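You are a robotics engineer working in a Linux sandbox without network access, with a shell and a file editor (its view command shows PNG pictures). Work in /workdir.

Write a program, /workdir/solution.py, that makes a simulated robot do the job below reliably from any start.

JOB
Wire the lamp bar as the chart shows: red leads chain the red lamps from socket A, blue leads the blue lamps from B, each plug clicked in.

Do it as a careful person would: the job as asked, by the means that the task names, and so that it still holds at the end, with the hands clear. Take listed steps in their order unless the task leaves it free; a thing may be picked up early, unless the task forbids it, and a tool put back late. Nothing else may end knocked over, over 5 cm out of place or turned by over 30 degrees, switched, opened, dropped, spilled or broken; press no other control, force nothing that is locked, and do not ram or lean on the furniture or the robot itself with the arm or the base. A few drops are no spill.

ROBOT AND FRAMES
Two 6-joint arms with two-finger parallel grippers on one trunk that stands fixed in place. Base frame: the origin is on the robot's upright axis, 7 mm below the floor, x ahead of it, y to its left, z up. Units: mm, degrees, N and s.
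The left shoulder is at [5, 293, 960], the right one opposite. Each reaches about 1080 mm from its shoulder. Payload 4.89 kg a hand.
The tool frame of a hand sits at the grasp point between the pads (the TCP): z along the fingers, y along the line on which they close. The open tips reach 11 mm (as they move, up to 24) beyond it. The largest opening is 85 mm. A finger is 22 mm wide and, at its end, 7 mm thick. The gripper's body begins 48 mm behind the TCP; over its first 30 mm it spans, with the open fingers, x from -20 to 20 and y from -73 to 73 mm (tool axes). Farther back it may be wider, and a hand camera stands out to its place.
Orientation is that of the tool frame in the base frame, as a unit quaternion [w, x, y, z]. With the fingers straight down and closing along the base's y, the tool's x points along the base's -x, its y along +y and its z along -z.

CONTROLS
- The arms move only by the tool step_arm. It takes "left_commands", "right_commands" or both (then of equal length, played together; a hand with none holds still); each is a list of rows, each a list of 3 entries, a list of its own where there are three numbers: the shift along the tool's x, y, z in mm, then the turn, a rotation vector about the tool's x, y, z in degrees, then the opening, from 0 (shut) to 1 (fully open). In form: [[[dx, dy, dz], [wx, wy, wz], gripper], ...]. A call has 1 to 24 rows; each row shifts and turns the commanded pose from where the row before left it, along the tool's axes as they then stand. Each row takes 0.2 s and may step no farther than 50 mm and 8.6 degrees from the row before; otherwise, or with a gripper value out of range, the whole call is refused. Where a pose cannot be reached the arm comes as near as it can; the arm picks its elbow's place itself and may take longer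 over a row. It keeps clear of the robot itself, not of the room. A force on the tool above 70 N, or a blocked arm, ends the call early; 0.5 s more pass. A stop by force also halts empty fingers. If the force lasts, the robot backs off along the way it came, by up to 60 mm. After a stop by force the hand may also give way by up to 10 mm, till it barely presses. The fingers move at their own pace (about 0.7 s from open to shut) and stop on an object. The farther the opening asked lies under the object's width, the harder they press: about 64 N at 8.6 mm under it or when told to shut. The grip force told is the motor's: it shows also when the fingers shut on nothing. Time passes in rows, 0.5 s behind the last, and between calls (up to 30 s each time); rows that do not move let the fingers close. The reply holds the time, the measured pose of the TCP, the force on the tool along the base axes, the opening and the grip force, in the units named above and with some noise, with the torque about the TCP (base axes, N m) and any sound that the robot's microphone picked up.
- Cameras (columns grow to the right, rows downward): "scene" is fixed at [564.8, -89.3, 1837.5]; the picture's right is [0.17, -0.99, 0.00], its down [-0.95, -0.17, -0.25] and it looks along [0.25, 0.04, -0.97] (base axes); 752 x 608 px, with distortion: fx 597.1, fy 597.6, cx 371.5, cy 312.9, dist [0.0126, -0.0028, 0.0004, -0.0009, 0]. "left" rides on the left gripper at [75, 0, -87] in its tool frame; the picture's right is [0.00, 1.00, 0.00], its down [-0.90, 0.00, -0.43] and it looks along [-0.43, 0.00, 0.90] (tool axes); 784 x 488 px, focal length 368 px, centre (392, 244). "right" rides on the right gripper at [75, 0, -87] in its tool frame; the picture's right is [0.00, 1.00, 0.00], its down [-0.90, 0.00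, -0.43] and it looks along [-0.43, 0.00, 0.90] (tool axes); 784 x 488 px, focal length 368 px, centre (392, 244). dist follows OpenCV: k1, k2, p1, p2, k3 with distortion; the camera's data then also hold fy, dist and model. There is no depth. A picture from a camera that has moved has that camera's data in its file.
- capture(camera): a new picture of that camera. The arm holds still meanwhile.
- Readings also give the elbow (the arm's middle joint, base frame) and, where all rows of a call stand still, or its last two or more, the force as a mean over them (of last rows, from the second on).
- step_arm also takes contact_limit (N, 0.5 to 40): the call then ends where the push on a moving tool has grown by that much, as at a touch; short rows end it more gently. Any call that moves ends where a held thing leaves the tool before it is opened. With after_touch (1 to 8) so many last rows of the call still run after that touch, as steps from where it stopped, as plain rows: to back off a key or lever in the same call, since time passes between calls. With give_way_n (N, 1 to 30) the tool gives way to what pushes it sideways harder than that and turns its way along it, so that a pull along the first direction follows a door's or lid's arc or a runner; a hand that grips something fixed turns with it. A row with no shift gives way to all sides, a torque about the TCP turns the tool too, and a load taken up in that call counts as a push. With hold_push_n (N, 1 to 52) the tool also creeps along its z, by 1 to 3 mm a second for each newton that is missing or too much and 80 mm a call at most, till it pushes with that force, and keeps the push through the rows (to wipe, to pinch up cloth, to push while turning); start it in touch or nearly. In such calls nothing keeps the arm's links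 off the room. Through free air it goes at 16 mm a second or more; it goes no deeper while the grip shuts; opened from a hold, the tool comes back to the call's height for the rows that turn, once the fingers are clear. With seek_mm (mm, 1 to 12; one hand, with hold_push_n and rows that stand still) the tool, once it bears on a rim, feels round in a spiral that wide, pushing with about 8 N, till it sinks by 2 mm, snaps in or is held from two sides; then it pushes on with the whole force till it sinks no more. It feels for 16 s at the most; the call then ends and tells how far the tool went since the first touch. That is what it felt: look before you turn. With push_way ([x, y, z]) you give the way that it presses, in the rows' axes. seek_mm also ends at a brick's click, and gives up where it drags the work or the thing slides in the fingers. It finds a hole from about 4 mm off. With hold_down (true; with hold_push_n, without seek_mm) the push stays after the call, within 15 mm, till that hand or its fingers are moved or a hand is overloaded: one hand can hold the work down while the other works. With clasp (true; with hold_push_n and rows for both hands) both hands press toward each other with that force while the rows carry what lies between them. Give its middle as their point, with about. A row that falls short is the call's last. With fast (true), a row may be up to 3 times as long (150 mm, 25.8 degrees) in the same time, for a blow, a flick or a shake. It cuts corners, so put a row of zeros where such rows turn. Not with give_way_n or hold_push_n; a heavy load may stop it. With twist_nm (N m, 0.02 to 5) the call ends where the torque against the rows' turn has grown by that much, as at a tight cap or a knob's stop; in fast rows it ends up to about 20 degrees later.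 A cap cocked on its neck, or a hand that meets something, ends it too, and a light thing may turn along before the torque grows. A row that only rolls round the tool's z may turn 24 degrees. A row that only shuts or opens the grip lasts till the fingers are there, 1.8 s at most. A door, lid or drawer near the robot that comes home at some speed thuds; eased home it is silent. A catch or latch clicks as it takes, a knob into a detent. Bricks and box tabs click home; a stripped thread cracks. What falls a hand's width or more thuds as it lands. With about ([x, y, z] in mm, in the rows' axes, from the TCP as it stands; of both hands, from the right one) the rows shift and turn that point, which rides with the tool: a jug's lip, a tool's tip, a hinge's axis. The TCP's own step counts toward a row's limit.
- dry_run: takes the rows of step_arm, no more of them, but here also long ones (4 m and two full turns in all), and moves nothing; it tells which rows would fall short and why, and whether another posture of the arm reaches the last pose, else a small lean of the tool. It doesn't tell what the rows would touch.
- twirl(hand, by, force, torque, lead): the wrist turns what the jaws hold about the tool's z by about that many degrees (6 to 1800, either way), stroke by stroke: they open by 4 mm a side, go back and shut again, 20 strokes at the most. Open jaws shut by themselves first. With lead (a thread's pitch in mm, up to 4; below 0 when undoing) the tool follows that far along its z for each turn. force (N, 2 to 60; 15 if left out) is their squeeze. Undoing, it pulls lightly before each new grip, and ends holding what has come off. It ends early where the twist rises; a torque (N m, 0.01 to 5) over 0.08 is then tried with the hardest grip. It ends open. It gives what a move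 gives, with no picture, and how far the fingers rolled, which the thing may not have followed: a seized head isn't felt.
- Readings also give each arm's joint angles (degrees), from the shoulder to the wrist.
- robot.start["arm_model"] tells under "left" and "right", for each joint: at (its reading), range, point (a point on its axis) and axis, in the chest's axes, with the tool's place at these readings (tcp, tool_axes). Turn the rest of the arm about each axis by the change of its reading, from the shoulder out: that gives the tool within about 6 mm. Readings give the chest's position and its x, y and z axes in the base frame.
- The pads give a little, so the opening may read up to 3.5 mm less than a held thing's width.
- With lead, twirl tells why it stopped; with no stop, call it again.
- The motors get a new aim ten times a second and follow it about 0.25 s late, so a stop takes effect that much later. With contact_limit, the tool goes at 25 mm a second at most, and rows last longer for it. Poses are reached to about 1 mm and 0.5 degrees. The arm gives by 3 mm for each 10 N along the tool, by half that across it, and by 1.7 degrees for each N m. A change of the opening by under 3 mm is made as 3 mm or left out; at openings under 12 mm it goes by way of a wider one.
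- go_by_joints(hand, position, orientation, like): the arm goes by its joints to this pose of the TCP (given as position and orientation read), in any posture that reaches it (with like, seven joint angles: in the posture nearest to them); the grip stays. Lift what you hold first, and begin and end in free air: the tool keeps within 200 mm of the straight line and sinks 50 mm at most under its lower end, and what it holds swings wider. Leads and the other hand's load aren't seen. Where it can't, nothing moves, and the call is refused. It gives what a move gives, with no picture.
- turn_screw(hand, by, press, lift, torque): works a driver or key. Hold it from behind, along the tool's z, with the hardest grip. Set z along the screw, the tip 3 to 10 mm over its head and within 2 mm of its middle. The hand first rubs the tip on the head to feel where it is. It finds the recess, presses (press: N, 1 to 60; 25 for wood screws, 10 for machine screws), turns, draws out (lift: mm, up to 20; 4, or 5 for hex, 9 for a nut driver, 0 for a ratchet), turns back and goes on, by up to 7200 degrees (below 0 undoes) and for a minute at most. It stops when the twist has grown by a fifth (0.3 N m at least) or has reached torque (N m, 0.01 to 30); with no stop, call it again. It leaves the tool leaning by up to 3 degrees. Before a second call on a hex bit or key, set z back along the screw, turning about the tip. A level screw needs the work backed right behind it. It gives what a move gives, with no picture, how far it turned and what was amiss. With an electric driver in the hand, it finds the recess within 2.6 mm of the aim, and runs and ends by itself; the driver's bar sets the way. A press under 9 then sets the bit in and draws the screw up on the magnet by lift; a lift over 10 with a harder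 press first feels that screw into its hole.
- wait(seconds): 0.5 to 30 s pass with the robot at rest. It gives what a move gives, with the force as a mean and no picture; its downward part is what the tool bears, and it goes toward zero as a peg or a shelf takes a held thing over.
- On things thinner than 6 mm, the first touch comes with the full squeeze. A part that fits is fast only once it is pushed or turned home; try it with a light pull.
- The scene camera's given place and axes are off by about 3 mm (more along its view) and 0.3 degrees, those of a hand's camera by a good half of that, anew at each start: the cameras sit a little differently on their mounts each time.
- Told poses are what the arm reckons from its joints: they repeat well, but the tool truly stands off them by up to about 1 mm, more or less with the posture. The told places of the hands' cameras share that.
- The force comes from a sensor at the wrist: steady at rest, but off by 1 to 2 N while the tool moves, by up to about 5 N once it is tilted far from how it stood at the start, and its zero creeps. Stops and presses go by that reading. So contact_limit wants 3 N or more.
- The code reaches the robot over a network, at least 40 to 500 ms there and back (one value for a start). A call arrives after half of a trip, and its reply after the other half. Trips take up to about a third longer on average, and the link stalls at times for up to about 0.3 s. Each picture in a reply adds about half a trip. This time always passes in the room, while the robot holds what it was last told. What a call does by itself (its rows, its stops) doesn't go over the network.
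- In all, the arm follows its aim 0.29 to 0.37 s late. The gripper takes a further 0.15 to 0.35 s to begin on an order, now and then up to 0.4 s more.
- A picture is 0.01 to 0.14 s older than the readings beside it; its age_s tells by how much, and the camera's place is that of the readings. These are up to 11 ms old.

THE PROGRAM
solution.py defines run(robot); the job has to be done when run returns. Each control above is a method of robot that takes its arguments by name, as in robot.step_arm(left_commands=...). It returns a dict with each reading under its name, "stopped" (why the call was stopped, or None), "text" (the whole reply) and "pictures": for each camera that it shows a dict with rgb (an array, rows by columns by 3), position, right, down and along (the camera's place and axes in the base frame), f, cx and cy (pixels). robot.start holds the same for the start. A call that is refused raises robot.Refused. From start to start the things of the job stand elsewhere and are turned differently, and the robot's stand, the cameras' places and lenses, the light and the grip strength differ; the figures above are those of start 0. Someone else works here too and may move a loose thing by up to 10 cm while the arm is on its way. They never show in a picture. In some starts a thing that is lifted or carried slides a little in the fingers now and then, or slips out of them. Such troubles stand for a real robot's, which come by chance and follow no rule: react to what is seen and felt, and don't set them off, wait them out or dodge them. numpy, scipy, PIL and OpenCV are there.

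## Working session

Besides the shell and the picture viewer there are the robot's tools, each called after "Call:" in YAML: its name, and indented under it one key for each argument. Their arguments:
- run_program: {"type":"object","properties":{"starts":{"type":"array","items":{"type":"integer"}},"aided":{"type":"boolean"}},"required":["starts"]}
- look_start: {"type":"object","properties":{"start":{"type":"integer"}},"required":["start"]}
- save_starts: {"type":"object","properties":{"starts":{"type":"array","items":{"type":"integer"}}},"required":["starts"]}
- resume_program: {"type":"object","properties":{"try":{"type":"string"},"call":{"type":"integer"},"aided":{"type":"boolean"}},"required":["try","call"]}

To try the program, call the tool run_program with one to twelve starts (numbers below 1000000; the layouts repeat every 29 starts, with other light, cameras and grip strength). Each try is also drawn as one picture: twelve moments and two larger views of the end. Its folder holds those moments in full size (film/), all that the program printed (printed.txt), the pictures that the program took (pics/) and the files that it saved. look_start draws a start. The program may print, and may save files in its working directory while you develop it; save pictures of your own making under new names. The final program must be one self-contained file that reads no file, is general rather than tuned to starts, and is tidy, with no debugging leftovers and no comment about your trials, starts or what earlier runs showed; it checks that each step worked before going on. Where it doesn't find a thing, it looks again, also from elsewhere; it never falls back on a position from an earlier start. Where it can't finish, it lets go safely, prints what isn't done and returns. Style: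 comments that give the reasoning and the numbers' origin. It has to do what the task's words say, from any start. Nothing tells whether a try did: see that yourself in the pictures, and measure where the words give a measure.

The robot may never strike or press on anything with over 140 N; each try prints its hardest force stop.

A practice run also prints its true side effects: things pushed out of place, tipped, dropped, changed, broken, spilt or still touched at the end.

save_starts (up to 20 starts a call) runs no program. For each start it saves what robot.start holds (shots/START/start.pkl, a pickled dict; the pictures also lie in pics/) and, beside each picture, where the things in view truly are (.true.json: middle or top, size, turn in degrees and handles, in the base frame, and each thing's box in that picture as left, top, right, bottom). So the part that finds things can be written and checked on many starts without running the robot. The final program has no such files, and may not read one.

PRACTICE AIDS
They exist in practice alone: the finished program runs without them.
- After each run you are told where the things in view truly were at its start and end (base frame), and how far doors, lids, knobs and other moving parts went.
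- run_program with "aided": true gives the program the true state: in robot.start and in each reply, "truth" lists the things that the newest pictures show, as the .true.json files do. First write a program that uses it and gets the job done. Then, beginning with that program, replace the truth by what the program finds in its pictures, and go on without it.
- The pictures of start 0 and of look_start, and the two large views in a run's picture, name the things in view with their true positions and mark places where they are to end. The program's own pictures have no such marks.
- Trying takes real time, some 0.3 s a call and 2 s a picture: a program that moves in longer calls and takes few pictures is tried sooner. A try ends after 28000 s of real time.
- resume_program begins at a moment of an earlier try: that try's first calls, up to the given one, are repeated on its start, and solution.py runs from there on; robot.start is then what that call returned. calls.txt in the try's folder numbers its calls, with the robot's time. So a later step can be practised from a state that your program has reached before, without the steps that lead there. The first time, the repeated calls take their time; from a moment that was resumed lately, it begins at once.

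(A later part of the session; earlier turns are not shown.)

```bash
    above = Pose(np.array([min(hover.p[0], -70), hover.p[1], CLEAR_HEIGHT]), hover.R)
    rig.opening[hand] = opening
    rig.travel({hand: [above], other: [rig.viewpoint(other, (-330, y, 340), (-130, y, 0))]})
    rig.travel({hand: [hover.shifted(-30 * tool.R[:, 2]), hover]}, stride=25, rest=1)


def lower_onto(rig, hand, tool):
    """Feel down to a grip; returns by how much the hand stopped short of it."""
    rig.move({hand: [tool.shifted(-(HOVER - 10) * tool.R[:, 2]), tool]}, stride=12, contact_limit=TOUCH)
    return rig.pose(hand).local(tool.p)[2]


def close_on(rig, hand, thickness):
    rig.grip(hand, 0.0)
    # The opening may read 3.5 mm low; a body taken over its edges is 4.5 mm wider.
    if not max(thickness - 3.5, 0.4) < rig.width(hand) < thickness + 4.5:
        raise Trouble(f"the jaws closed to {rig.width(hand)} mm instead of {thickness}")


def let_go(rig, hand, opening):
    """Open no wider than there was room for, and rise clear of the leads and the bar."""
    if rig.opening[hand] < opening:
        rig.opening[hand] = opening
        rig.move({hand: []}, rest=3)
    tool = rig.commanded(hand)
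    if tool.p[2] < CLEAR_HEIGHT - 10:
        out = tool.shifted(-HOVER * tool.R[:, 2])
        rig.move({hand: [out]}, stride=15)
        rig.move({hand: [Pose(np.array([min(out.p[0], -70), out.p[1], CLEAR_HEIGHT]), out.R)]})


def pick_up(rig, plug, grip):
    """Take a plug by its body; returns its pose in the tool frame."""
    hand = grip.hand
    reach_over(rig, hand, plug.pose @ grip.tool, grip.opening, (plug.pose.p[1], SOCKET_Y[plug.goal]))
    # A last close look sharpens the place, and shows if the lead has been moved meanwhile.
    view = rig.look(hand)
    pose, miss = fit_plug([view], plug.colour, plug.pose, (1.5, 1.5, 0.2, 5, 0.5, 3))
    print_dbg("hover", plug.pose.local(pose.p).round(1), turn_vector(plug.pose.R.T @ pose.R).round(1), round(miss, 2))  #DBG
    if miss > 0.8 or np.linalg.norm(pose.p - plug.pose.p) > 4 or view.inside(plug.colour, pose.p)[0] < -3:
        raise Trouble("the plug is no longer where it was seen")
    pose = Pose(pose.p, attitude(heading(pose.R[:, 0]), slope(pose.R[:, 0])))
    short = lower_onto(rig, hand, pose @ grip.tool)
    if short > 2.5:
        raise Trouble(f"the fingers met something {short:.0f} mm above the grip")
    close_on(rig, hand, 2 * BODY_HALF[1])
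    # The jaws centre and square the body; only its place and tilt between them are free.
    held = rig.pose(hand).inverse() @ pose
    return Pose(held.p * [1, 0, 1], hand_axes(0, slope(-held.R[:, 0])))


def look_in_hand(rig, hand, colour, held):
    """The held plug's pose in the tool frame, as the camera sees it now."""
    tool = rig.pose(hand)
    view = rig.look(hand, past_fingers=False)
    pose, miss = fit_plug([view], colour, tool @ held, (1.5, 0.5, 1.0, 1, 8, 1))
    now = tool.inverse() @ pose
    print_dbg("inhand", held.local(now.p).round(1), turn_vector(held.R.T @ now.R).round(1), round(miss, 2))  #DBG
    tilt = turn_vector(held.R.T @ now.R)[1]
    shift = held.local(now.p) * [1, 0, 1]
    if miss > 0.8 or np.linalg.norm(shift) > 4 or abs(tilt) > 10:
        raise Trouble("the plug has slid in the fingers")
    # Tilts under 3 degrees are within this one view's error, and the socket takes them.
    return held @ Pose(shift, turn(tilt * Y * (abs(tilt) > 3)))


def press(rig, hand, force, **options):
    """Push along the socket's axis; returns whether the click was heard."""
    way = (rig.commanded(hand).R.T @ X).tolist()
    reply = rig.play({hand: [rig.aim[hand]] * 6}, hold_push_n=force, push_way=way, **options)
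    return any(sound in str(reply.get("heard")) for sound in ("snap", "click"))


def holds_fast(rig, hand):
    """A light pull: a latched plug resists it, a loose one comes along."""
    here = rig.pose(hand)
    fast = rig.move({hand: [here.shifted(-6 * X)]}, stride=0.5, contact_limit=TOUCH) is not None
    fast = fast and rig.force(hand)[0] > 2
    rig.move({hand: [here]}, stride=2, contact_limit=TUG)
    return fast


def push_home(rig, hand, held):
    """Feel the pin into the hole and push till it clicks; returns whether it is home."""
    def gap():
        return -(rig.pose(hand) @ held).place(BODY_HALF[0] * X)[0]

    clicked = press(rig, hand, 32.0, seek_mm=4.0)
    print_dbg("pressed", clicked, round(gap(), 1))  #DBG
    # The stiffest catches take 49 N; push that hard only once the pin is surely in.
    if not clicked and gap() < 6.5:
        clicked = press(rig, hand, 52.0)
        print_dbg("pressed hard", clicked, round(gap(), 1))  #DBG
    return gap() < 3.5 and (clicked or holds_fast(rig, hand))


def lay_down(rig, hand, held, around):
    """Put a held plug on the nearest open ground, to be taken afresh."""
    plug = rig.pose(hand) @ held
    back = plug.shifted(min(LAY_HIGH[0] - 10 - plug.p[0], 0) * X)
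    offsets = np.array(list(itertools.product(range(-50, 1, 10), range(-30, 31, 10), [0])))
    places = back.p + offsets
    places[:, :2] = np.clip(places[:, :2], LAY_LOW, LAY_HIGH)
    worth = np.minimum(around.open_ground(places), 36) - 0.1 * np.linalg.norm(offsets, axis=1)
    over = Pose(places[worth.argmax()], plug.R)
    rig.move({hand: [back @ held.inverse(), over @ held.inverse()]}, stride=12, contact_limit=TUG)
    tool = rig.commanded(hand)
    rig.move({hand: [tool.shifted((BODY_HALF[2] + 1 - (tool @ held).p[2]) * Z)]},
             stride=8, contact_limit=TOUCH)


def seat(rig, plug, grip, route, around):
    """Take a plug, carry it to its socket and click it in."""
    hand, held = grip.hand, None
    try:
        held = pick_up(rig, plug, grip)
        if plug.socket != plug.goal:
            if plug.socket:  # out of a wrong socket, straight back and by the body
                rig.travel({hand: [before_socket(plug.socket).shifted(-8 * X) @ held.inverse()]}, stride=3)
            rig.travel({hand: [pose @ held.inverse() for pose in route]},
                       stride=15, rest=1, contact_limit=TUG)
            held = look_in_hand(rig, hand, plug.colour, held)
            rig.travel({hand: [before_socket(plug.goal) @ held.inverse()]}, contact_limit=TUG)
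        if not push_home(rig, hand, held):
            raise Trouble(f"no click at socket {plug.goal}")
    except Trouble:
        if held and rig.width(hand) > 8:
            lay_down(rig, hand, held, around)
        raise
    finally:
        let_go(rig, hand, min(grip.opening, 24.0))


def slide(rig, shift):
    hand = shift.hand
    try:
        reach_over(rig, hand, shift.start, shift.opening, (shift.start.p[1], shift.end.p[1]))
        # A lying cord is only 4 mm high, so the tips feel for the bench and rise a hair.
        lying = shift.thickness < 5 and shift.start.place([11, 0, 24])[2] < 1.5
        short = lower_onto(rig, hand, shift.start.shifted(-4.0 * lying * Z)) - 4.0 * lying
        if short > 2.5:
            raise Trouble(f"the fingers met something {short:.0f} mm above the grip")
        if lying:
            rig.move({hand: [rig.pose(hand).shifted(0.7 * Z)]})
        close_on(rig, hand, shift.thickness)
        rig.travel({hand: [pose.shifted(SLIDE_LIFT * Z) for pose in (shift.start, shift.end)]},
                   stride=15, contact_limit=TUG)
        rig.move({hand: [shift.end.shifted(Z)]}, contact_limit=TOUCH)
    finally:
        let_go(rig, hand, shift.opening)


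# ------------------------------------------------------------------ the job

class Job:
    def __init__(self, rig):
        self.rig = rig
        self.scene = Scene([], [])
        self.clicked = set()
        self.failures = dict.fromkeys(SOCKETS, 0)
        self.chance = np.random.default_rng(0)

    def missing(self):
        """The chart's lines that the last survey did not show wired and clicked in."""
        wired = [(a.colour, {a.socket, b.socket}) for a, b in self.scene.leads]
        return [f"{colour} lead {line[0]} - {line[1]}" for colour in COLOURS for line in CHART[colour]
                if (colour, set(line)) not in wired or not self.clicked.issuperset(line)]

    def take_stock(self):
        self.scene = survey(self.rig)
        assign_goals(self.scene)
        if self.scene.complete:  # a plug that stands 3 mm proud has come out again
            self.clicked &= {plug.socket for plug in self.scene.plugs
                             if plug.pose.p[0] > -BODY_HALF[0] - 3}

    def try_to_seat(self, plug):
        """Seat a plug if the hand can get at it; returns whether it could."""
        around = Surroundings(self.scene, plug)
        grip = plug_grip(self.rig, plug, around)
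        start = before_socket(plug.socket).shifted(-8 * X) if plug.socket else plug.pose
        route = grip and carry_route(self.rig, start, before_socket(plug.goal), grip, around)
        if not route:
            print_dbg("cannot seat", plug.goal, "grip" if not grip else "route")  #DBG
            return False
        self.failures[plug.goal] += 1
        seat(self.rig, plug, grip, route, around)
        self.failures[plug.goal] = 0
        self.clicked.add(plug.goal)
        return True

    def try_to_free(self, plug):
        shift = None if plug.socket else plan_shift(self.rig, self.scene, plug, self.chance)
        if shift:
            self.failures[plug.goal] = 0
            slide(self.rig, shift)
        return shift is not None

    def make_a_move(self):
        """Do the most useful thing that can be done; returns whether there was one."""
        unsure = [plug for plug in self.scene.plugs
                  if plug.goal and plug.socket == plug.goal and plug.goal not in self.clicked]
        waiting = unsure + order_of_work(self.scene)
        untraced = [plug for plug in self.scene.plugs if not plug.goal]
        # A plug that failed twice where it lies is better moved before the next try.
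        return (any(self.try_to_seat(plug) for plug in waiting if self.failures[plug.goal] < 2)
                or any(self.try_to_free(plug) for plug in waiting + untraced)
                or any(self.try_to_seat(plug) for plug in waiting))

    def wire(self):
        idle = 0
        for _ in range(MAX_MOVES):
            try:
                self.take_stock()
                if not self.missing() or idle >= 3:
                    return
                idle = 0 if self.make_a_move() else idle + 1
            except Trouble as trouble:
                print(f"Looking again: {trouble}")
        self.take_stock()


def run(robot):
    rig = Rig(robot)
    job = Job(rig)
    try:
        locate_bar(rig)
        job.wire()
    except Trouble as trouble:
        print(f"Stopped: {trouble}")
    missing = job.missing()
    print("Not done: " + "; ".join(missing) if missing else "All six leads are wired and clicked in.")
E
cat > dev/tail.py <<'E'


# ---- development logging
import pickle as _pk, time as _tm
_log=open('log.txt','w'); _looks=[]; _surveys=[]; _n=[0]; _stat=dict(seat=0,slide=0,trouble=0,extra=0); _t0=_tm.time()
_print=print
def print_dbg(*a): _print(*a,file=_log,flush=True)
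def print(*a):
    print_dbg('!!',*a)
    if str(a[0]).startswith('Looking'): _stat['trouble']+=1
    else: _print(*a,_stat,round(_tm.time()-_t0))
def _desc(p):
    L=np.linalg.norm(np.diff(p.cord,axis=0),axis=1).sum()
    return f"{p.colour:4} {p.pose.p.round(1).tolist()} yaw {heading(p.pose.R[:,0]):.0f} pit {slope(p.pose.R[:,0]):.0f} flaw {p.flaw:.2f} L {L:.0f} link {getattr(p,'link',-1):.0f} alt {p.alt:.0f} in {p.socket} goal {p.goal}"
def _wrap(obj,name,after=None,before=None):
    f=obj[name] if isinstance(obj,dict) else getattr(obj,name)
    def g(*a,**k):
        if before: before(*a,**k)
        r=f(*a,**k)
        if after: after(r,*a,**k)
        return r
    obj.__setitem__(name,g) if isinstance(obj,dict) else setattr(obj,name,g)
def _cap(v,rig,c): _n[0]+=1; _looks.append(None)
def _look(v,rig,h,past_fingers=True):
    _n[0]+=1; t=rig.pose(h); v.n=len(_looks); _looks.append((h,v.camera.p,v.camera.R,t.p,t.R,rig.width(h),rig.cast[h],past_fingers))
    if rig.width(h)<80: print_dbg('  look',v.n)
    _pk.dump(dict(looks=_looks,surveys=_surveys,bar=(rig.frame.p,rig.frame.R),start={k:rig.robot.start[k] for k in rig.robot.start if k!='pictures'}),open('data.pkl','wb'))
def _play(r,rig,tracks,**k):
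    _n[0]+=1
    if len(tracks)==1 or r['stopped'] or r.get('heard'):
        h=list(tracks)[0]; t=rig.pose(h)
        print_dbg('    call',_n[0],r['clock'],h,t.p.round(1).tolist(),'F',rig.force(h).round(1).tolist(),'w',rig.width(h),r.get('heard') or '',str(r['stopped'] or '')[:110],[v for q,v in r.items() if 'first touch' in q] or '')
def _scene(s,views):
    _surveys.append([v.n for v in views]); _stat['extra']+=len(views)>8
    print_dbg('SURVEY',len(_surveys)-1,'views',len(views),'plugs',len(s.plugs),'leads',len(s.leads),'flaw',round(max([p.flaw for p in s.plugs]+[0]),2),'link',round(max([getattr(p,'link',0) for p in s.plugs]+[0])),'alt',round(min([p.alt for p in s.plugs]+[999])),'strays',[p.round().tolist() for p in s.strays if p[1]>-700])
    d=_pk.load(open('data.pkl','rb')); d['surveys']=_surveys; _pk.dump(d,open('data.pkl','wb'))
def _stock(r,job):
    for p in job.scene.plugs: print_dbg('      .',_desc(p))
def _seat(rig,plug,grip,route,around): _stat['seat']+=1; print_dbg('SEAT',_desc(plug),grip.hand,grip.opening,grip.tool.p.round(1).tolist(),'lean',round(-slope(grip.tool.R[:,0])),'h',route[0].p[2].round())
def _slide(rig,s): _stat['slide']+=1; print_dbg('SLIDE',s.hand,s.thickness,s.start.p.round(),s.end.p.round())
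_wrap(Rig,'look',_look); _wrap(Rig,'capture',_cap); _wrap(Rig,'play',_play); _wrap(globals(),'read_scene',_scene); _wrap(Job,'take_stock',_stock)
_wrap(globals(),'seat',before=_seat); _wrap(globals(),'slide',before=_slide)
_wrap(globals(),'plan_shift',lambda r,rig,sc,p,c:print_dbg('FREE',_desc(p),r is not None))
_wrap(globals(),'fit_bar',lambda r,a,h,e:print_dbg('BAR',r[0].p.round(1),len(h),round(r[2],2),[(m.p.round(1).tolist(),turn_vector(m.R).round(2).tolist()) for m in r[1].values()]))
E
cat > build.sh <<'E'
cd /workdir
if [ "$1" = final ]; then cat src/[0-9]*.py | grep -v '#DBG' > solution.py; else cat src/[0-9]*.py dev/tail.py $1 > solution.py; fi
python3 -m py_compile solution.py
E
cat >> dev/lib.py <<'E'
print_dbg=print
import types,time
def rundir(r): return sorted(glob.glob(f'/workdir/runs/*_start{r}'))[-1] if '_' not in str(r) else f'/workdir/runs/{r}'
def rdata(r): return pickle.load(open(rundir(r)+'/data.pkl','rb'))
def rview(r,n):
    h,cp,cR,tp,tR,w,cast,pf=rdata(r)['looks'][n]
    F=sorted(glob.glob(rundir(r)+'/pics/*.png'),key=lambda f:int(f.split('/')[-1].split('_')[0]))[3:]
    v=View(pic(F[n]),cast); v.camera=Pose(cp,cR); v.tool=Pose(tp,tR)
    if pf: v.hide_fingers(v.tool,w)
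    return v
def rsurvey(r,k): return [rview(r,n) for n in rdata(r)['surveys'][k]]
def rrig(r):
    D=rdata(r); rig=Rig(types.SimpleNamespace(start=D['start'])); rig.frame=Pose(*D['bar']); return rig
E
cat > dev/a.py <<'E'
from lib import *
for s in (0,1,4,6,7,21,26,28):
    V,bar=loadv(s); t=time.time(); sc=read_scene(V); t1=time.time()-t
    rig=Rig(types.SimpleNamespace(start=load(s))); rig.frame=bar
    assign_goals(sc); t=time.time(); O=order_of_work(sc); t2=time.time()-t; out=[]
    for p in O:
        a=Surroundings(sc,p); g=plug_grip(rig,p,a); r=g and carry_route(rig,p.pose,before_socket(p.goal),g,a)
        out.append(p.goal+('' if r else '(noroute)' if g else '(X)'))
        if not r and s==21: plan_shift(rig,sc,p,np.random.default_rng(0))
    print(s,len(sc.plugs),sc.complete,len(sc.strays),np.round([t1,t2,time.time()-t],1),'flaw',round(max(p.flaw for p in sc.plugs),2),'link',round(max(getattr(p,'link',0) for p in sc.plugs)),out)
g=astride(10,-2,0,5.8); print(g.place([[11,0,24],[-11,0,24]])); h=g.inverse(); print(h.R,hand_axes(0,slope(-h.R[:,0])))
E
sh build.sh; cd dev; python3 a.py
```

```text
/dev/vda        252G  1.9G   80G   3% /
0 12 True 8 [5.2 0.1 0.5] flaw 0.84 link 24 ['2 IN', 'A', '5 IN(X)', '6 IN', '4 OUT', 'B', '2 OUT', '3 IN', '1 OUT', '3 OUT', '4 IN', '1 IN']
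1 12 True 7 [5.1 0.1 0.4] flaw 0.6 link 15 ['2 IN', 'B', '2 OUT', '1 OUT', '3 IN', '5 IN', '3 OUT(X)', 'A', '6 IN', '4 IN(X)', '4 OUT', '1 IN']
4 14 False 1 [5.  0.1 0.3] flaw 1.95 link 133 ['3 OUT', 'B', '2 IN', '3 IN', '4 IN', '4 OUT', '1 IN', '1 OUT', 'A(X)', '5 IN', '6 IN', '2 OUT']
6 12 True 6 [4.8 0.1 0.4] flaw 0.72 link 7 ['3 OUT', '2 OUT(X)', '2 IN', 'B', '3 IN', '1 IN', '6 IN', '1 OUT', '4 IN(X)', 'A', '5 IN', '4 OUT']
7 12 True 6 [5.  0.1 0.3] flaw 0.61 link 11 ['1 IN', '1 OUT', '6 IN', '3 IN', 'A', '2 IN', 'B', '2 OUT', '4 IN', '5 IN', '4 OUT', '3 OUT']
shift 10.1 [ -62. -625.    5.] [160.  55. -35.]
shift 11.9 [ -20. -668.    3.] [160. 140.   0.]
21 12 True 7 [5.1 0.1 1.6] flaw 0.61 link 14 ['3 OUT', '2 IN', 'B', 'A', '4 IN', '2 OUT', '1 IN', '3 IN', '1 OUT', '4 OUT(X)', '6 IN(X)', '5 IN']
26 12 True 5 [5.1 0.1 0.4] flaw 0.69 link 26 ['3 OUT', '2 IN', 'B', '5 IN', '4 IN', '1 IN', '4 OUT', '1 OUT', '2 OUT', 'A', '6 IN', '3 IN']
28 12 False 5 [5.  0.  0.5] flaw 0.61 link 10 ['3 IN(X)', '3 OUT', '1 OUT', 'B(X)', '2 OUT', '4 IN', '5 IN', '6 IN(X)', '2 IN(X)', '4 OUT']
[[-12.15   0.    -5.8 ]
 [  9.52   0.    -1.98]]
[[-0.98  0.   -0.17]
 [ 0.    1.    0.  ]
 [ 0.17  0.   -0.98]] [[-0.98  0.   -0.17]
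 [ 0.    1.    0.  ]
 [ 0.17  0.   -0.98]]
```

```bash
cd /workdir && ls && cat build.sh && wc -l src/*.py dev/*.py && cat src/10_head.py src/20_view.py src/30_robot.py
```

```text
__pycache__
build.sh
dev
pics
runs
shots
solution.py
src
start0
v
cd /workdir
if [ "$1" = final ]; then cat src/[0-9]*.py | grep -v '#DBG' > solution.py; else cat src/[0-9]*.py dev/tail.py $1 > solution.py; fi
python3 -m py_compile solution.py
  133 src/10_head.py
   95 src/20_view.py
  148 src/30_robot.py
  209 src/40_bar.py
  301 src/50_leads.py
  340 src/60_plan.py
  244 src/70_work.py
   11 dev/a.py
   15 dev/b.py
   29 dev/base0.py
   45 dev/lib.py
   15 dev/mont.py
   12 dev/t_collect.py
   44 dev/tail.py
   29 dev/u.py
 1670 total
"""Wire the lamp bar: six leads, twelve barrel plugs, each pushed in till it clicks.

The bar is found by its bulbs, then exactly by its socket holes. From there on all
places are in the bar's frame: origin on the bench below socket A, x into the boxes,
y to the left, z up (mm, degrees). The work is a loop: survey the bench with both
hand cameras, rebuild every lead in 3D, make the one best move, and survey again.
So a lead that was moved, dragged along or dropped is simply found where it now is.
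"""
import functools
import itertools
from dataclasses import dataclass, field

import cv2
import numpy as np
from scipy import ndimage
from scipy.optimize import least_squares
from scipy.spatial import cKDTree
from scipy.spatial.transform import Rotation

HANDS = ("left", "right")
COLOURS = ("red", "blue")
X, Y, Z = np.eye(3)

# The chart on the wall; of each pair the left socket comes first.
CHART = {"red": [("A", "1 IN"), ("1 OUT", "3 IN"), ("3 OUT", "5 IN")],
         "blue": [("B", "2 IN"), ("2 OUT", "4 IN"), ("4 OUT", "6 IN")]}

# The bar's make, triangulated from close pictures: lamp boxes every 95 mm, the two
# sockets of a box 42 mm apart; lamps 5 and 6 end their chains and have no OUT.
LAMP_Y = -127.0 - 95.0 * np.arange(6)
SOCKET_Z = 36.0
SOCKET_Y = {"A": 0.0, "B": -42.0}
SOCKET_Y.update({f"{n + 1} IN": y + 21.0 for n, y in enumerate(LAMP_Y)})
SOCKET_Y.update({f"{n + 1} OUT": y - 21.0 for n, y in enumerate(LAMP_Y[:4])})
SOCKETS = {name: np.array([0.0, y, SOCKET_Z]) for name, y in SOCKET_Y.items()}
BULBS = np.array([[57.0, y, 122.0] for y in LAMP_Y])
BULB_RADIUS = 22.0
HOLE_RADIUS = 3.0
BENCH_COLOUR = np.array([0.89, 1.0, 0.89])

# A lead's make, from the same pictures. Along a plug's axis, from the middle of its
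# square body: the pin ends at +24.5, the black boot at -25, where the cord begins.
BODY_HALF = np.array([15.0, 7.0, 7.0])
EDGE_RADIUS = 3.0
PIN_END = 24.5
BOOT_END = -25.0
CORD_RADIUS = 2.0
CORD_LENGTH = 264.0


class Trouble(Exception):
    """A step did not work out; the caller decides how to go on."""


# ------------------------------------------------------------------ geometry

def unit(v):
    return v / np.maximum(np.linalg.norm(v, axis=-1, keepdims=True), 1e-9)


def turn(vector):
    """Rotation matrix of a rotation vector in degrees."""
    return cv2.Rodrigues(np.radians(np.asarray(vector, float)))[0]


def turn_vector(matrix):
    return Rotation.from_matrix(matrix).as_rotvec(degrees=True)


def attitude(yaw, pitch=0.0, roll=0.0):
    """Axes of a thing that heads along yaw, its nose raised by pitch."""
    return turn(yaw * Z) @ turn(-pitch * Y) @ turn(roll * X)


def hand_axes(yaw, lean=0.0, roll=0.0):
    """Tool axes with the fingers down, the camera behind and the wrist leaning back."""
    return attitude(yaw, lean, roll) @ np.diag([-1.0, 1.0, -1.0])


def heading(v):
    return np.degrees(np.arctan2(v[..., 1], v[..., 0]))


def slope(v):
    return np.degrees(np.arctan2(v[..., 2], np.hypot(v[..., 0], v[..., 1])))


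def wrap(angle):
    return (angle + 180.0) % 360.0 - 180.0


def soften(miss, scale):
    """Residuals whose square grows only linearly beyond scale, so outliers pull little."""
    return miss / (1 + (miss / scale) ** 2) ** 0.25


@dataclass(eq=False)
class Pose:
    """A frame: its origin p and its axes as the columns of R."""
    p: np.ndarray
    R: np.ndarray

    def __matmul__(self, other):
        return Pose(self.place(other.p), self.R @ other.R)

    def inverse(self):
        return Pose(-self.R.T @ self.p, self.R.T)

    def place(self, local):
        return np.asarray(local) @ self.R.T + self.p

    def local(self, points):
        return (np.asarray(points) - self.p) @ self.R

    def shifted(self, by):
        return Pose(self.p + by, self.R)

    def steps_to(self, goal, mm, degrees):
        """Evenly spaced poses up to the goal, no farther apart than mm and degrees."""
        spin = turn_vector(self.R.T @ goal.R)
        count = int(max(np.linalg.norm(goal.p - self.p) / mm, np.linalg.norm(spin) / degrees)) + 1
        return [Pose(self.p + (goal.p - self.p) * k / count, self.R @ turn(spin * k / count))
                for k in range(1, count + 1)]


def level_pose(values):
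    """Pose from x, y, z and yaw."""
    return Pose(np.array(values[:3], float), attitude(values[3]))


IDENTITY = Pose(np.zeros(3), np.eye(3))


# ------------------------------------------------------------------ pictures

def sample(image, uv):
    """Bilinear values of an image at the pixel places uv (any shape by 2)."""
    values = ndimage.map_coordinates(image, uv.reshape(-1, 2).T[::-1], order=1, mode="nearest")
    return values.reshape(uv.shape[:-1])


def signed_distance(mask):
    """Pixels to the mask's outline, positive inside."""
    mask = mask.astype(np.uint8)
    inside = cv2.distanceTransform(mask, cv2.DIST_L2, 5)
    outside = cv2.distanceTransform(1 - mask, cv2.DIST_L2, 5)
    signed = np.clip(np.where(mask > 0, inside - 0.5, 0.5 - outside), -200, 200)
    return cv2.GaussianBlur(signed, (0, 0), 0.6)


def colour_masks(rgb, cast):
    """Red and blue plastic, told by channel ratios, which shade hardly changes.

    With the camera's cast taken out, the red plastic reads about 0.42 and the blue 0.34,
    the bench -0.05, wood and flasher under 0.09. The limits lie near half way.
    """
    even = cv2.GaussianBlur(rgb.astype(np.float32), (0, 0), 0.7) * np.float32(cast[1] / cast)
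    r, g, b = cv2.split(even)
    return {"red": (r - g) / (r + g + 20) > 0.17,
            "blue": (2 * b - r - g) / (2 * b + r + g + 40) > 0.14}


class View:
    """One picture with its camera (axes: right, down, along), free of distortion."""

    def __init__(self, picture, cast=None):
        self.f = np.array([picture["f"], picture.get("fy", picture["f"])])
        self.centre = np.array([picture["cx"], picture["cy"]])
        self.rgb = np.asarray(picture["rgb"], np.uint8)
        if picture.get("dist") is not None:
            matrix = np.array([[self.f[0], 0, self.centre[0]],
                               [0, self.f[1], self.centre[1]], [0, 0, 1]])
            self.rgb = cv2.undistort(self.rgb, matrix, np.asarray(picture["dist"], float))
        axes = np.column_stack([picture[key] for key in ("right", "down", "along")])
        self.camera = self.told = Pose(np.asarray(picture["position"], float), axes)
        self.bright = self.rgb.max(axis=2).astype(np.float32)
        if cast is None:
            cast = np.median(self.rgb[::8, ::8], axis=(0, 1)) + 1.0  # the room is mostly grey
        self.masks = colour_masks(self.rgb, cast)
        self.hidden = np.ones(self.bright.shape, bool)
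        self.hidden[2:-2, 2:-2] = False
        self.distances = {}

    def project(self, points, camera=None):
        """Pixel places of the points, and the mm that a pixel spans at each."""
        local = (camera or self.camera).local(points)
        depth = np.maximum(local[..., 2:], 1.0)
        return self.centre + self.f * local[..., :2] / depth, depth[..., 0] / self.f[0]

    def rays(self, uv):
        flat = (np.asarray(uv) - self.centre) / self.f
        return unit(np.concatenate([flat, np.ones_like(flat[..., :1])], axis=-1) @ self.camera.R.T)

    def at_height(self, uv, z):
        rays = self.rays(uv)
        return self.camera.p + rays * (z - self.camera.p[2]) / np.minimum(rays[..., 2:], -1e-3)

    def sees(self, points):
        return sample(self.hidden.view(np.uint8), self.project(points)[0]) == 0

    def hide_fingers(self, tool, opening):
        cover = np.zeros(self.hidden.shape, np.uint8)
        for low, high in finger_boxes(opening):
            corners = np.array(list(itertools.product(*zip(low - 1.0, high + 1.0))))
            outline = cv2.convexHull(self.project(tool.place(corners))[0].round().astype(np.int32))
            cv2.fillConvexPoly(cover, outline, 1)
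        self.hidden |= cover > 0

    def distance(self, colour):
        """Signed pixel distances to one colour; for None, to all that could cover a lead."""
        if colour not in self.distances:
            mask = (self.masks[colour] & ~self.hidden if colour
                    else self.masks["red"] | self.masks["blue"] | self.hidden)
            self.distances[colour] = signed_distance(mask)
        return self.distances[colour]

    def inside(self, colour, points):
        """How deep (mm) the points show inside that colour: surely, and possibly covered."""
        uv, scale = self.project(points)
        beyond = 50.0 * np.any((uv < 0) | (uv >= self.hidden.shape[::-1]), axis=-1)
        return (sample(self.distance(colour), uv) * scale - beyond,
                sample(self.distance(None), uv) * scale + beyond)

    def plastic_brightness(self, colour):
        shades = self.bright[self.masks[colour]]
        return np.median(shades) if len(shades) else 150.0


# ------------------------------------------------------------------ the robot

OPEN = 85.0
# The hand camera in the tool frame, as given: it looks 25.5 degrees toward the fingers.
CAMERA_AT = np.array([75.0, 0.0, -87.0])
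CAMERA_TILT = 25.5
# The hand's outline as boxes (low and high corner, tool frame), measured in pictures
# that one hand took of the other: palm, wrist, the block on its far side, the camera.
HAND_BOXES = np.array([[[-20, -45, -100], [20, 45, -48]], [[-38, -42, -250], [38, 42, -95]],
                       [[-55, -19, -122], [-30, 19, -81]], [[38, -20, -125], [97, 20, -81]]], float)


def finger_boxes(opening):
    """Tips, pads, pad roots, knuckles and links as boxes, each for both fingers."""
    # Half width, thickness and the span along z, with the fingers shut.
    parts = [(11, 7, 18, 24), (11, 12.5, -13, 18), (13, 19, -20, -13), (14, 34, -36, -20),
             (19, 58, -80, -36)]
    rise = 13.0 * (opening / OPEN) ** 2.5  # the fingers swing back by 13 mm as they open
    boxes = []
    for half, thick, top, end in parts:
        for inner in (opening / 2, -opening / 2 - thick):
            boxes.append([[-half, inner, top - rise], [half, inner + thick, end - rise]])
    return np.array(boxes)


class Rig:
    """Both arms and their cameras, spoken to in poses of the work frame."""

    def __init__(self, robot):
        self.robot = robot
        self.reading = dict(robot.start)
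        self.frame = IDENTITY
        self.mount = {hand: IDENTITY for hand in HANDS}
        self.cast = dict.fromkeys(HANDS)
        self.opening = {hand: min(self.width(hand), OPEN) for hand in HANDS}
        # Rows are steps from the commanded pose, so that is kept here (base frame).
        self.aim = {hand: self.measured(hand) for hand in HANDS}

    def measured(self, hand):
        w, x, y, z = self.reading[hand + "_orientation"]
        return Pose(np.array(self.reading[hand + "_position"], float),
                    Rotation.from_quat([x, y, z, w]).as_matrix())

    def pose(self, hand):
        return self.frame.inverse() @ self.measured(hand)

    def commanded(self, hand):
        return self.frame.inverse() @ self.aim[hand]

    def width(self, hand):
        return self.reading[hand + "_gripper_width"]

    def force(self, hand):
        return np.array(self.reading[hand + "_contact_force"]) @ self.frame.R

    def play(self, tracks, **options):
        """One step_arm call through the given base-frame poses; returns its reply."""
        for hand, track in tracks.items():
            options[hand + "_commands"] = [
                [a.local(b.p).tolist(), turn_vector(a.R.T @ b.R).tolist(), self.opening[hand] / OPEN]
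                for a, b in zip([self.aim[hand]] + track, track)]
        try:
            reply = self.robot.step_arm(**options)
        except self.robot.Refused as refusal:
            raise Trouble(f"a move was refused: {refusal}") from refusal
        self.reading.update(reply)
        for hand, track in tracks.items():
            now = self.measured(hand)
            strayed = np.linalg.norm(now.p - track[-1].p) > 8.0
            self.aim[hand] = now if reply["stopped"] or strayed or "hold_push_n" in options else track[-1]
        return reply

    def move(self, routes, stride=40.0, rest=0, **options):
        """Take each hand through its list of poses; returns why it stopped, or None."""
        tracks = {}
        for hand, route in routes.items():
            track = [self.aim[hand]]
            for goal in route:
                track += track[-1].steps_to(self.frame @ goal, stride, 8.0)
            tracks[hand] = track[1:] or track
        count = max(map(len, tracks.values())) + rest
        tracks = {hand: track + track[-1:] * (count - len(track)) for hand, track in tracks.items()}
        for first in range(0, count, 24):
            reply = self.play({hand: track[first:first + 24] for hand, track in tracks.items()},
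                              **options)
            if reply["stopped"]:
                return reply["stopped"]
        return None

    def travel(self, routes, **options):
        """A move that has to arrive."""
        stopped = self.move(routes, **options)
        if stopped:
            raise Trouble(stopped)
        for hand, route in routes.items():
            if np.linalg.norm(self.pose(hand).p - route[-1].p) > 8.0:
                raise Trouble(f"the {hand} hand fell short of its goal")

    def grip(self, hand, opening):
        self.opening[hand] = opening
        self.move({hand: []}, rest=1)

    def capture(self, camera):
        """A picture with its camera as told, in the base frame."""
        view = View(self.robot.capture(camera=camera)["pictures"][camera])
        if camera in HANDS:
            view.hide_fingers(self.measured(camera), self.width(camera))
        return view

    def look(self, hand, past_fingers=True):
        """A hand's picture with its camera corrected and in the work frame."""
        view = View(self.robot.capture(camera=hand)["pictures"][hand], self.cast[hand])
        view.camera = self.frame.inverse() @ view.camera @ self.mount[hand]
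        if past_fingers:
            view.hide_fingers(self.pose(hand), self.width(hand))
        return view

    def stretch(self, hand, pose):
        """Shoulder-to-wrist distance that a pose needs, as a share of the straight arm."""
        model = self.robot.start["arm_model"][hand]
        base, _, _, elbow, wrist, knee, flange = np.array(model["point"])
        tool = self.frame @ pose
        # The last two axes cross at a point that stands off the arm's upright plane.
        drop = abs((flange - knee) @ np.array(model["axis"][6]))
        tool_length = np.linalg.norm(np.array(model["tcp"]) - flange) + drop
        neck = abs((flange - knee) @ np.array(model["axis"][5]))
        offset = (knee - base) @ np.array(model["axis"][1])
        cross = tool.p - tool_length * tool.R[:, 2] - base - self.robot.start["chest position"]
        swing = np.arctan2(cross[1], cross[0]) - np.arcsin(offset / np.hypot(*cross[:2]))
        # The last joint turns 175 degrees either way from the arm's plane.
        if abs(heading(-pose.R[:, 0]) + heading(self.frame.R[:, 0]) - np.degrees(swing)) > 160:
            return np.inf
        normal = np.array([-np.sin(swing), np.cos(swing), 0.0])
        reach = cross - offset * normal - neck * unit(np.cross(tool.R[:, 2], normal))
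        return np.linalg.norm(reach) / (np.linalg.norm(elbow - base) + np.linalg.norm(wrist - elbow))

    def viewpoint(self, hand, eye, target):
        """The tool pose with the camera at eye, looking at target; farther back if out of reach."""
        for back in np.arange(0, 200, 15.0):
            sight = np.subtract(target, eye) + back * X
            from_down = np.degrees(np.arctan2(np.hypot(*sight[:2]), -sight[2]))
            axes = hand_axes(heading(sight), from_down - CAMERA_TILT)
            pose = Pose(target - sight - axes @ CAMERA_AT, axes)
            if self.stretch(hand, pose) < 0.96:
                break
        return pose
```

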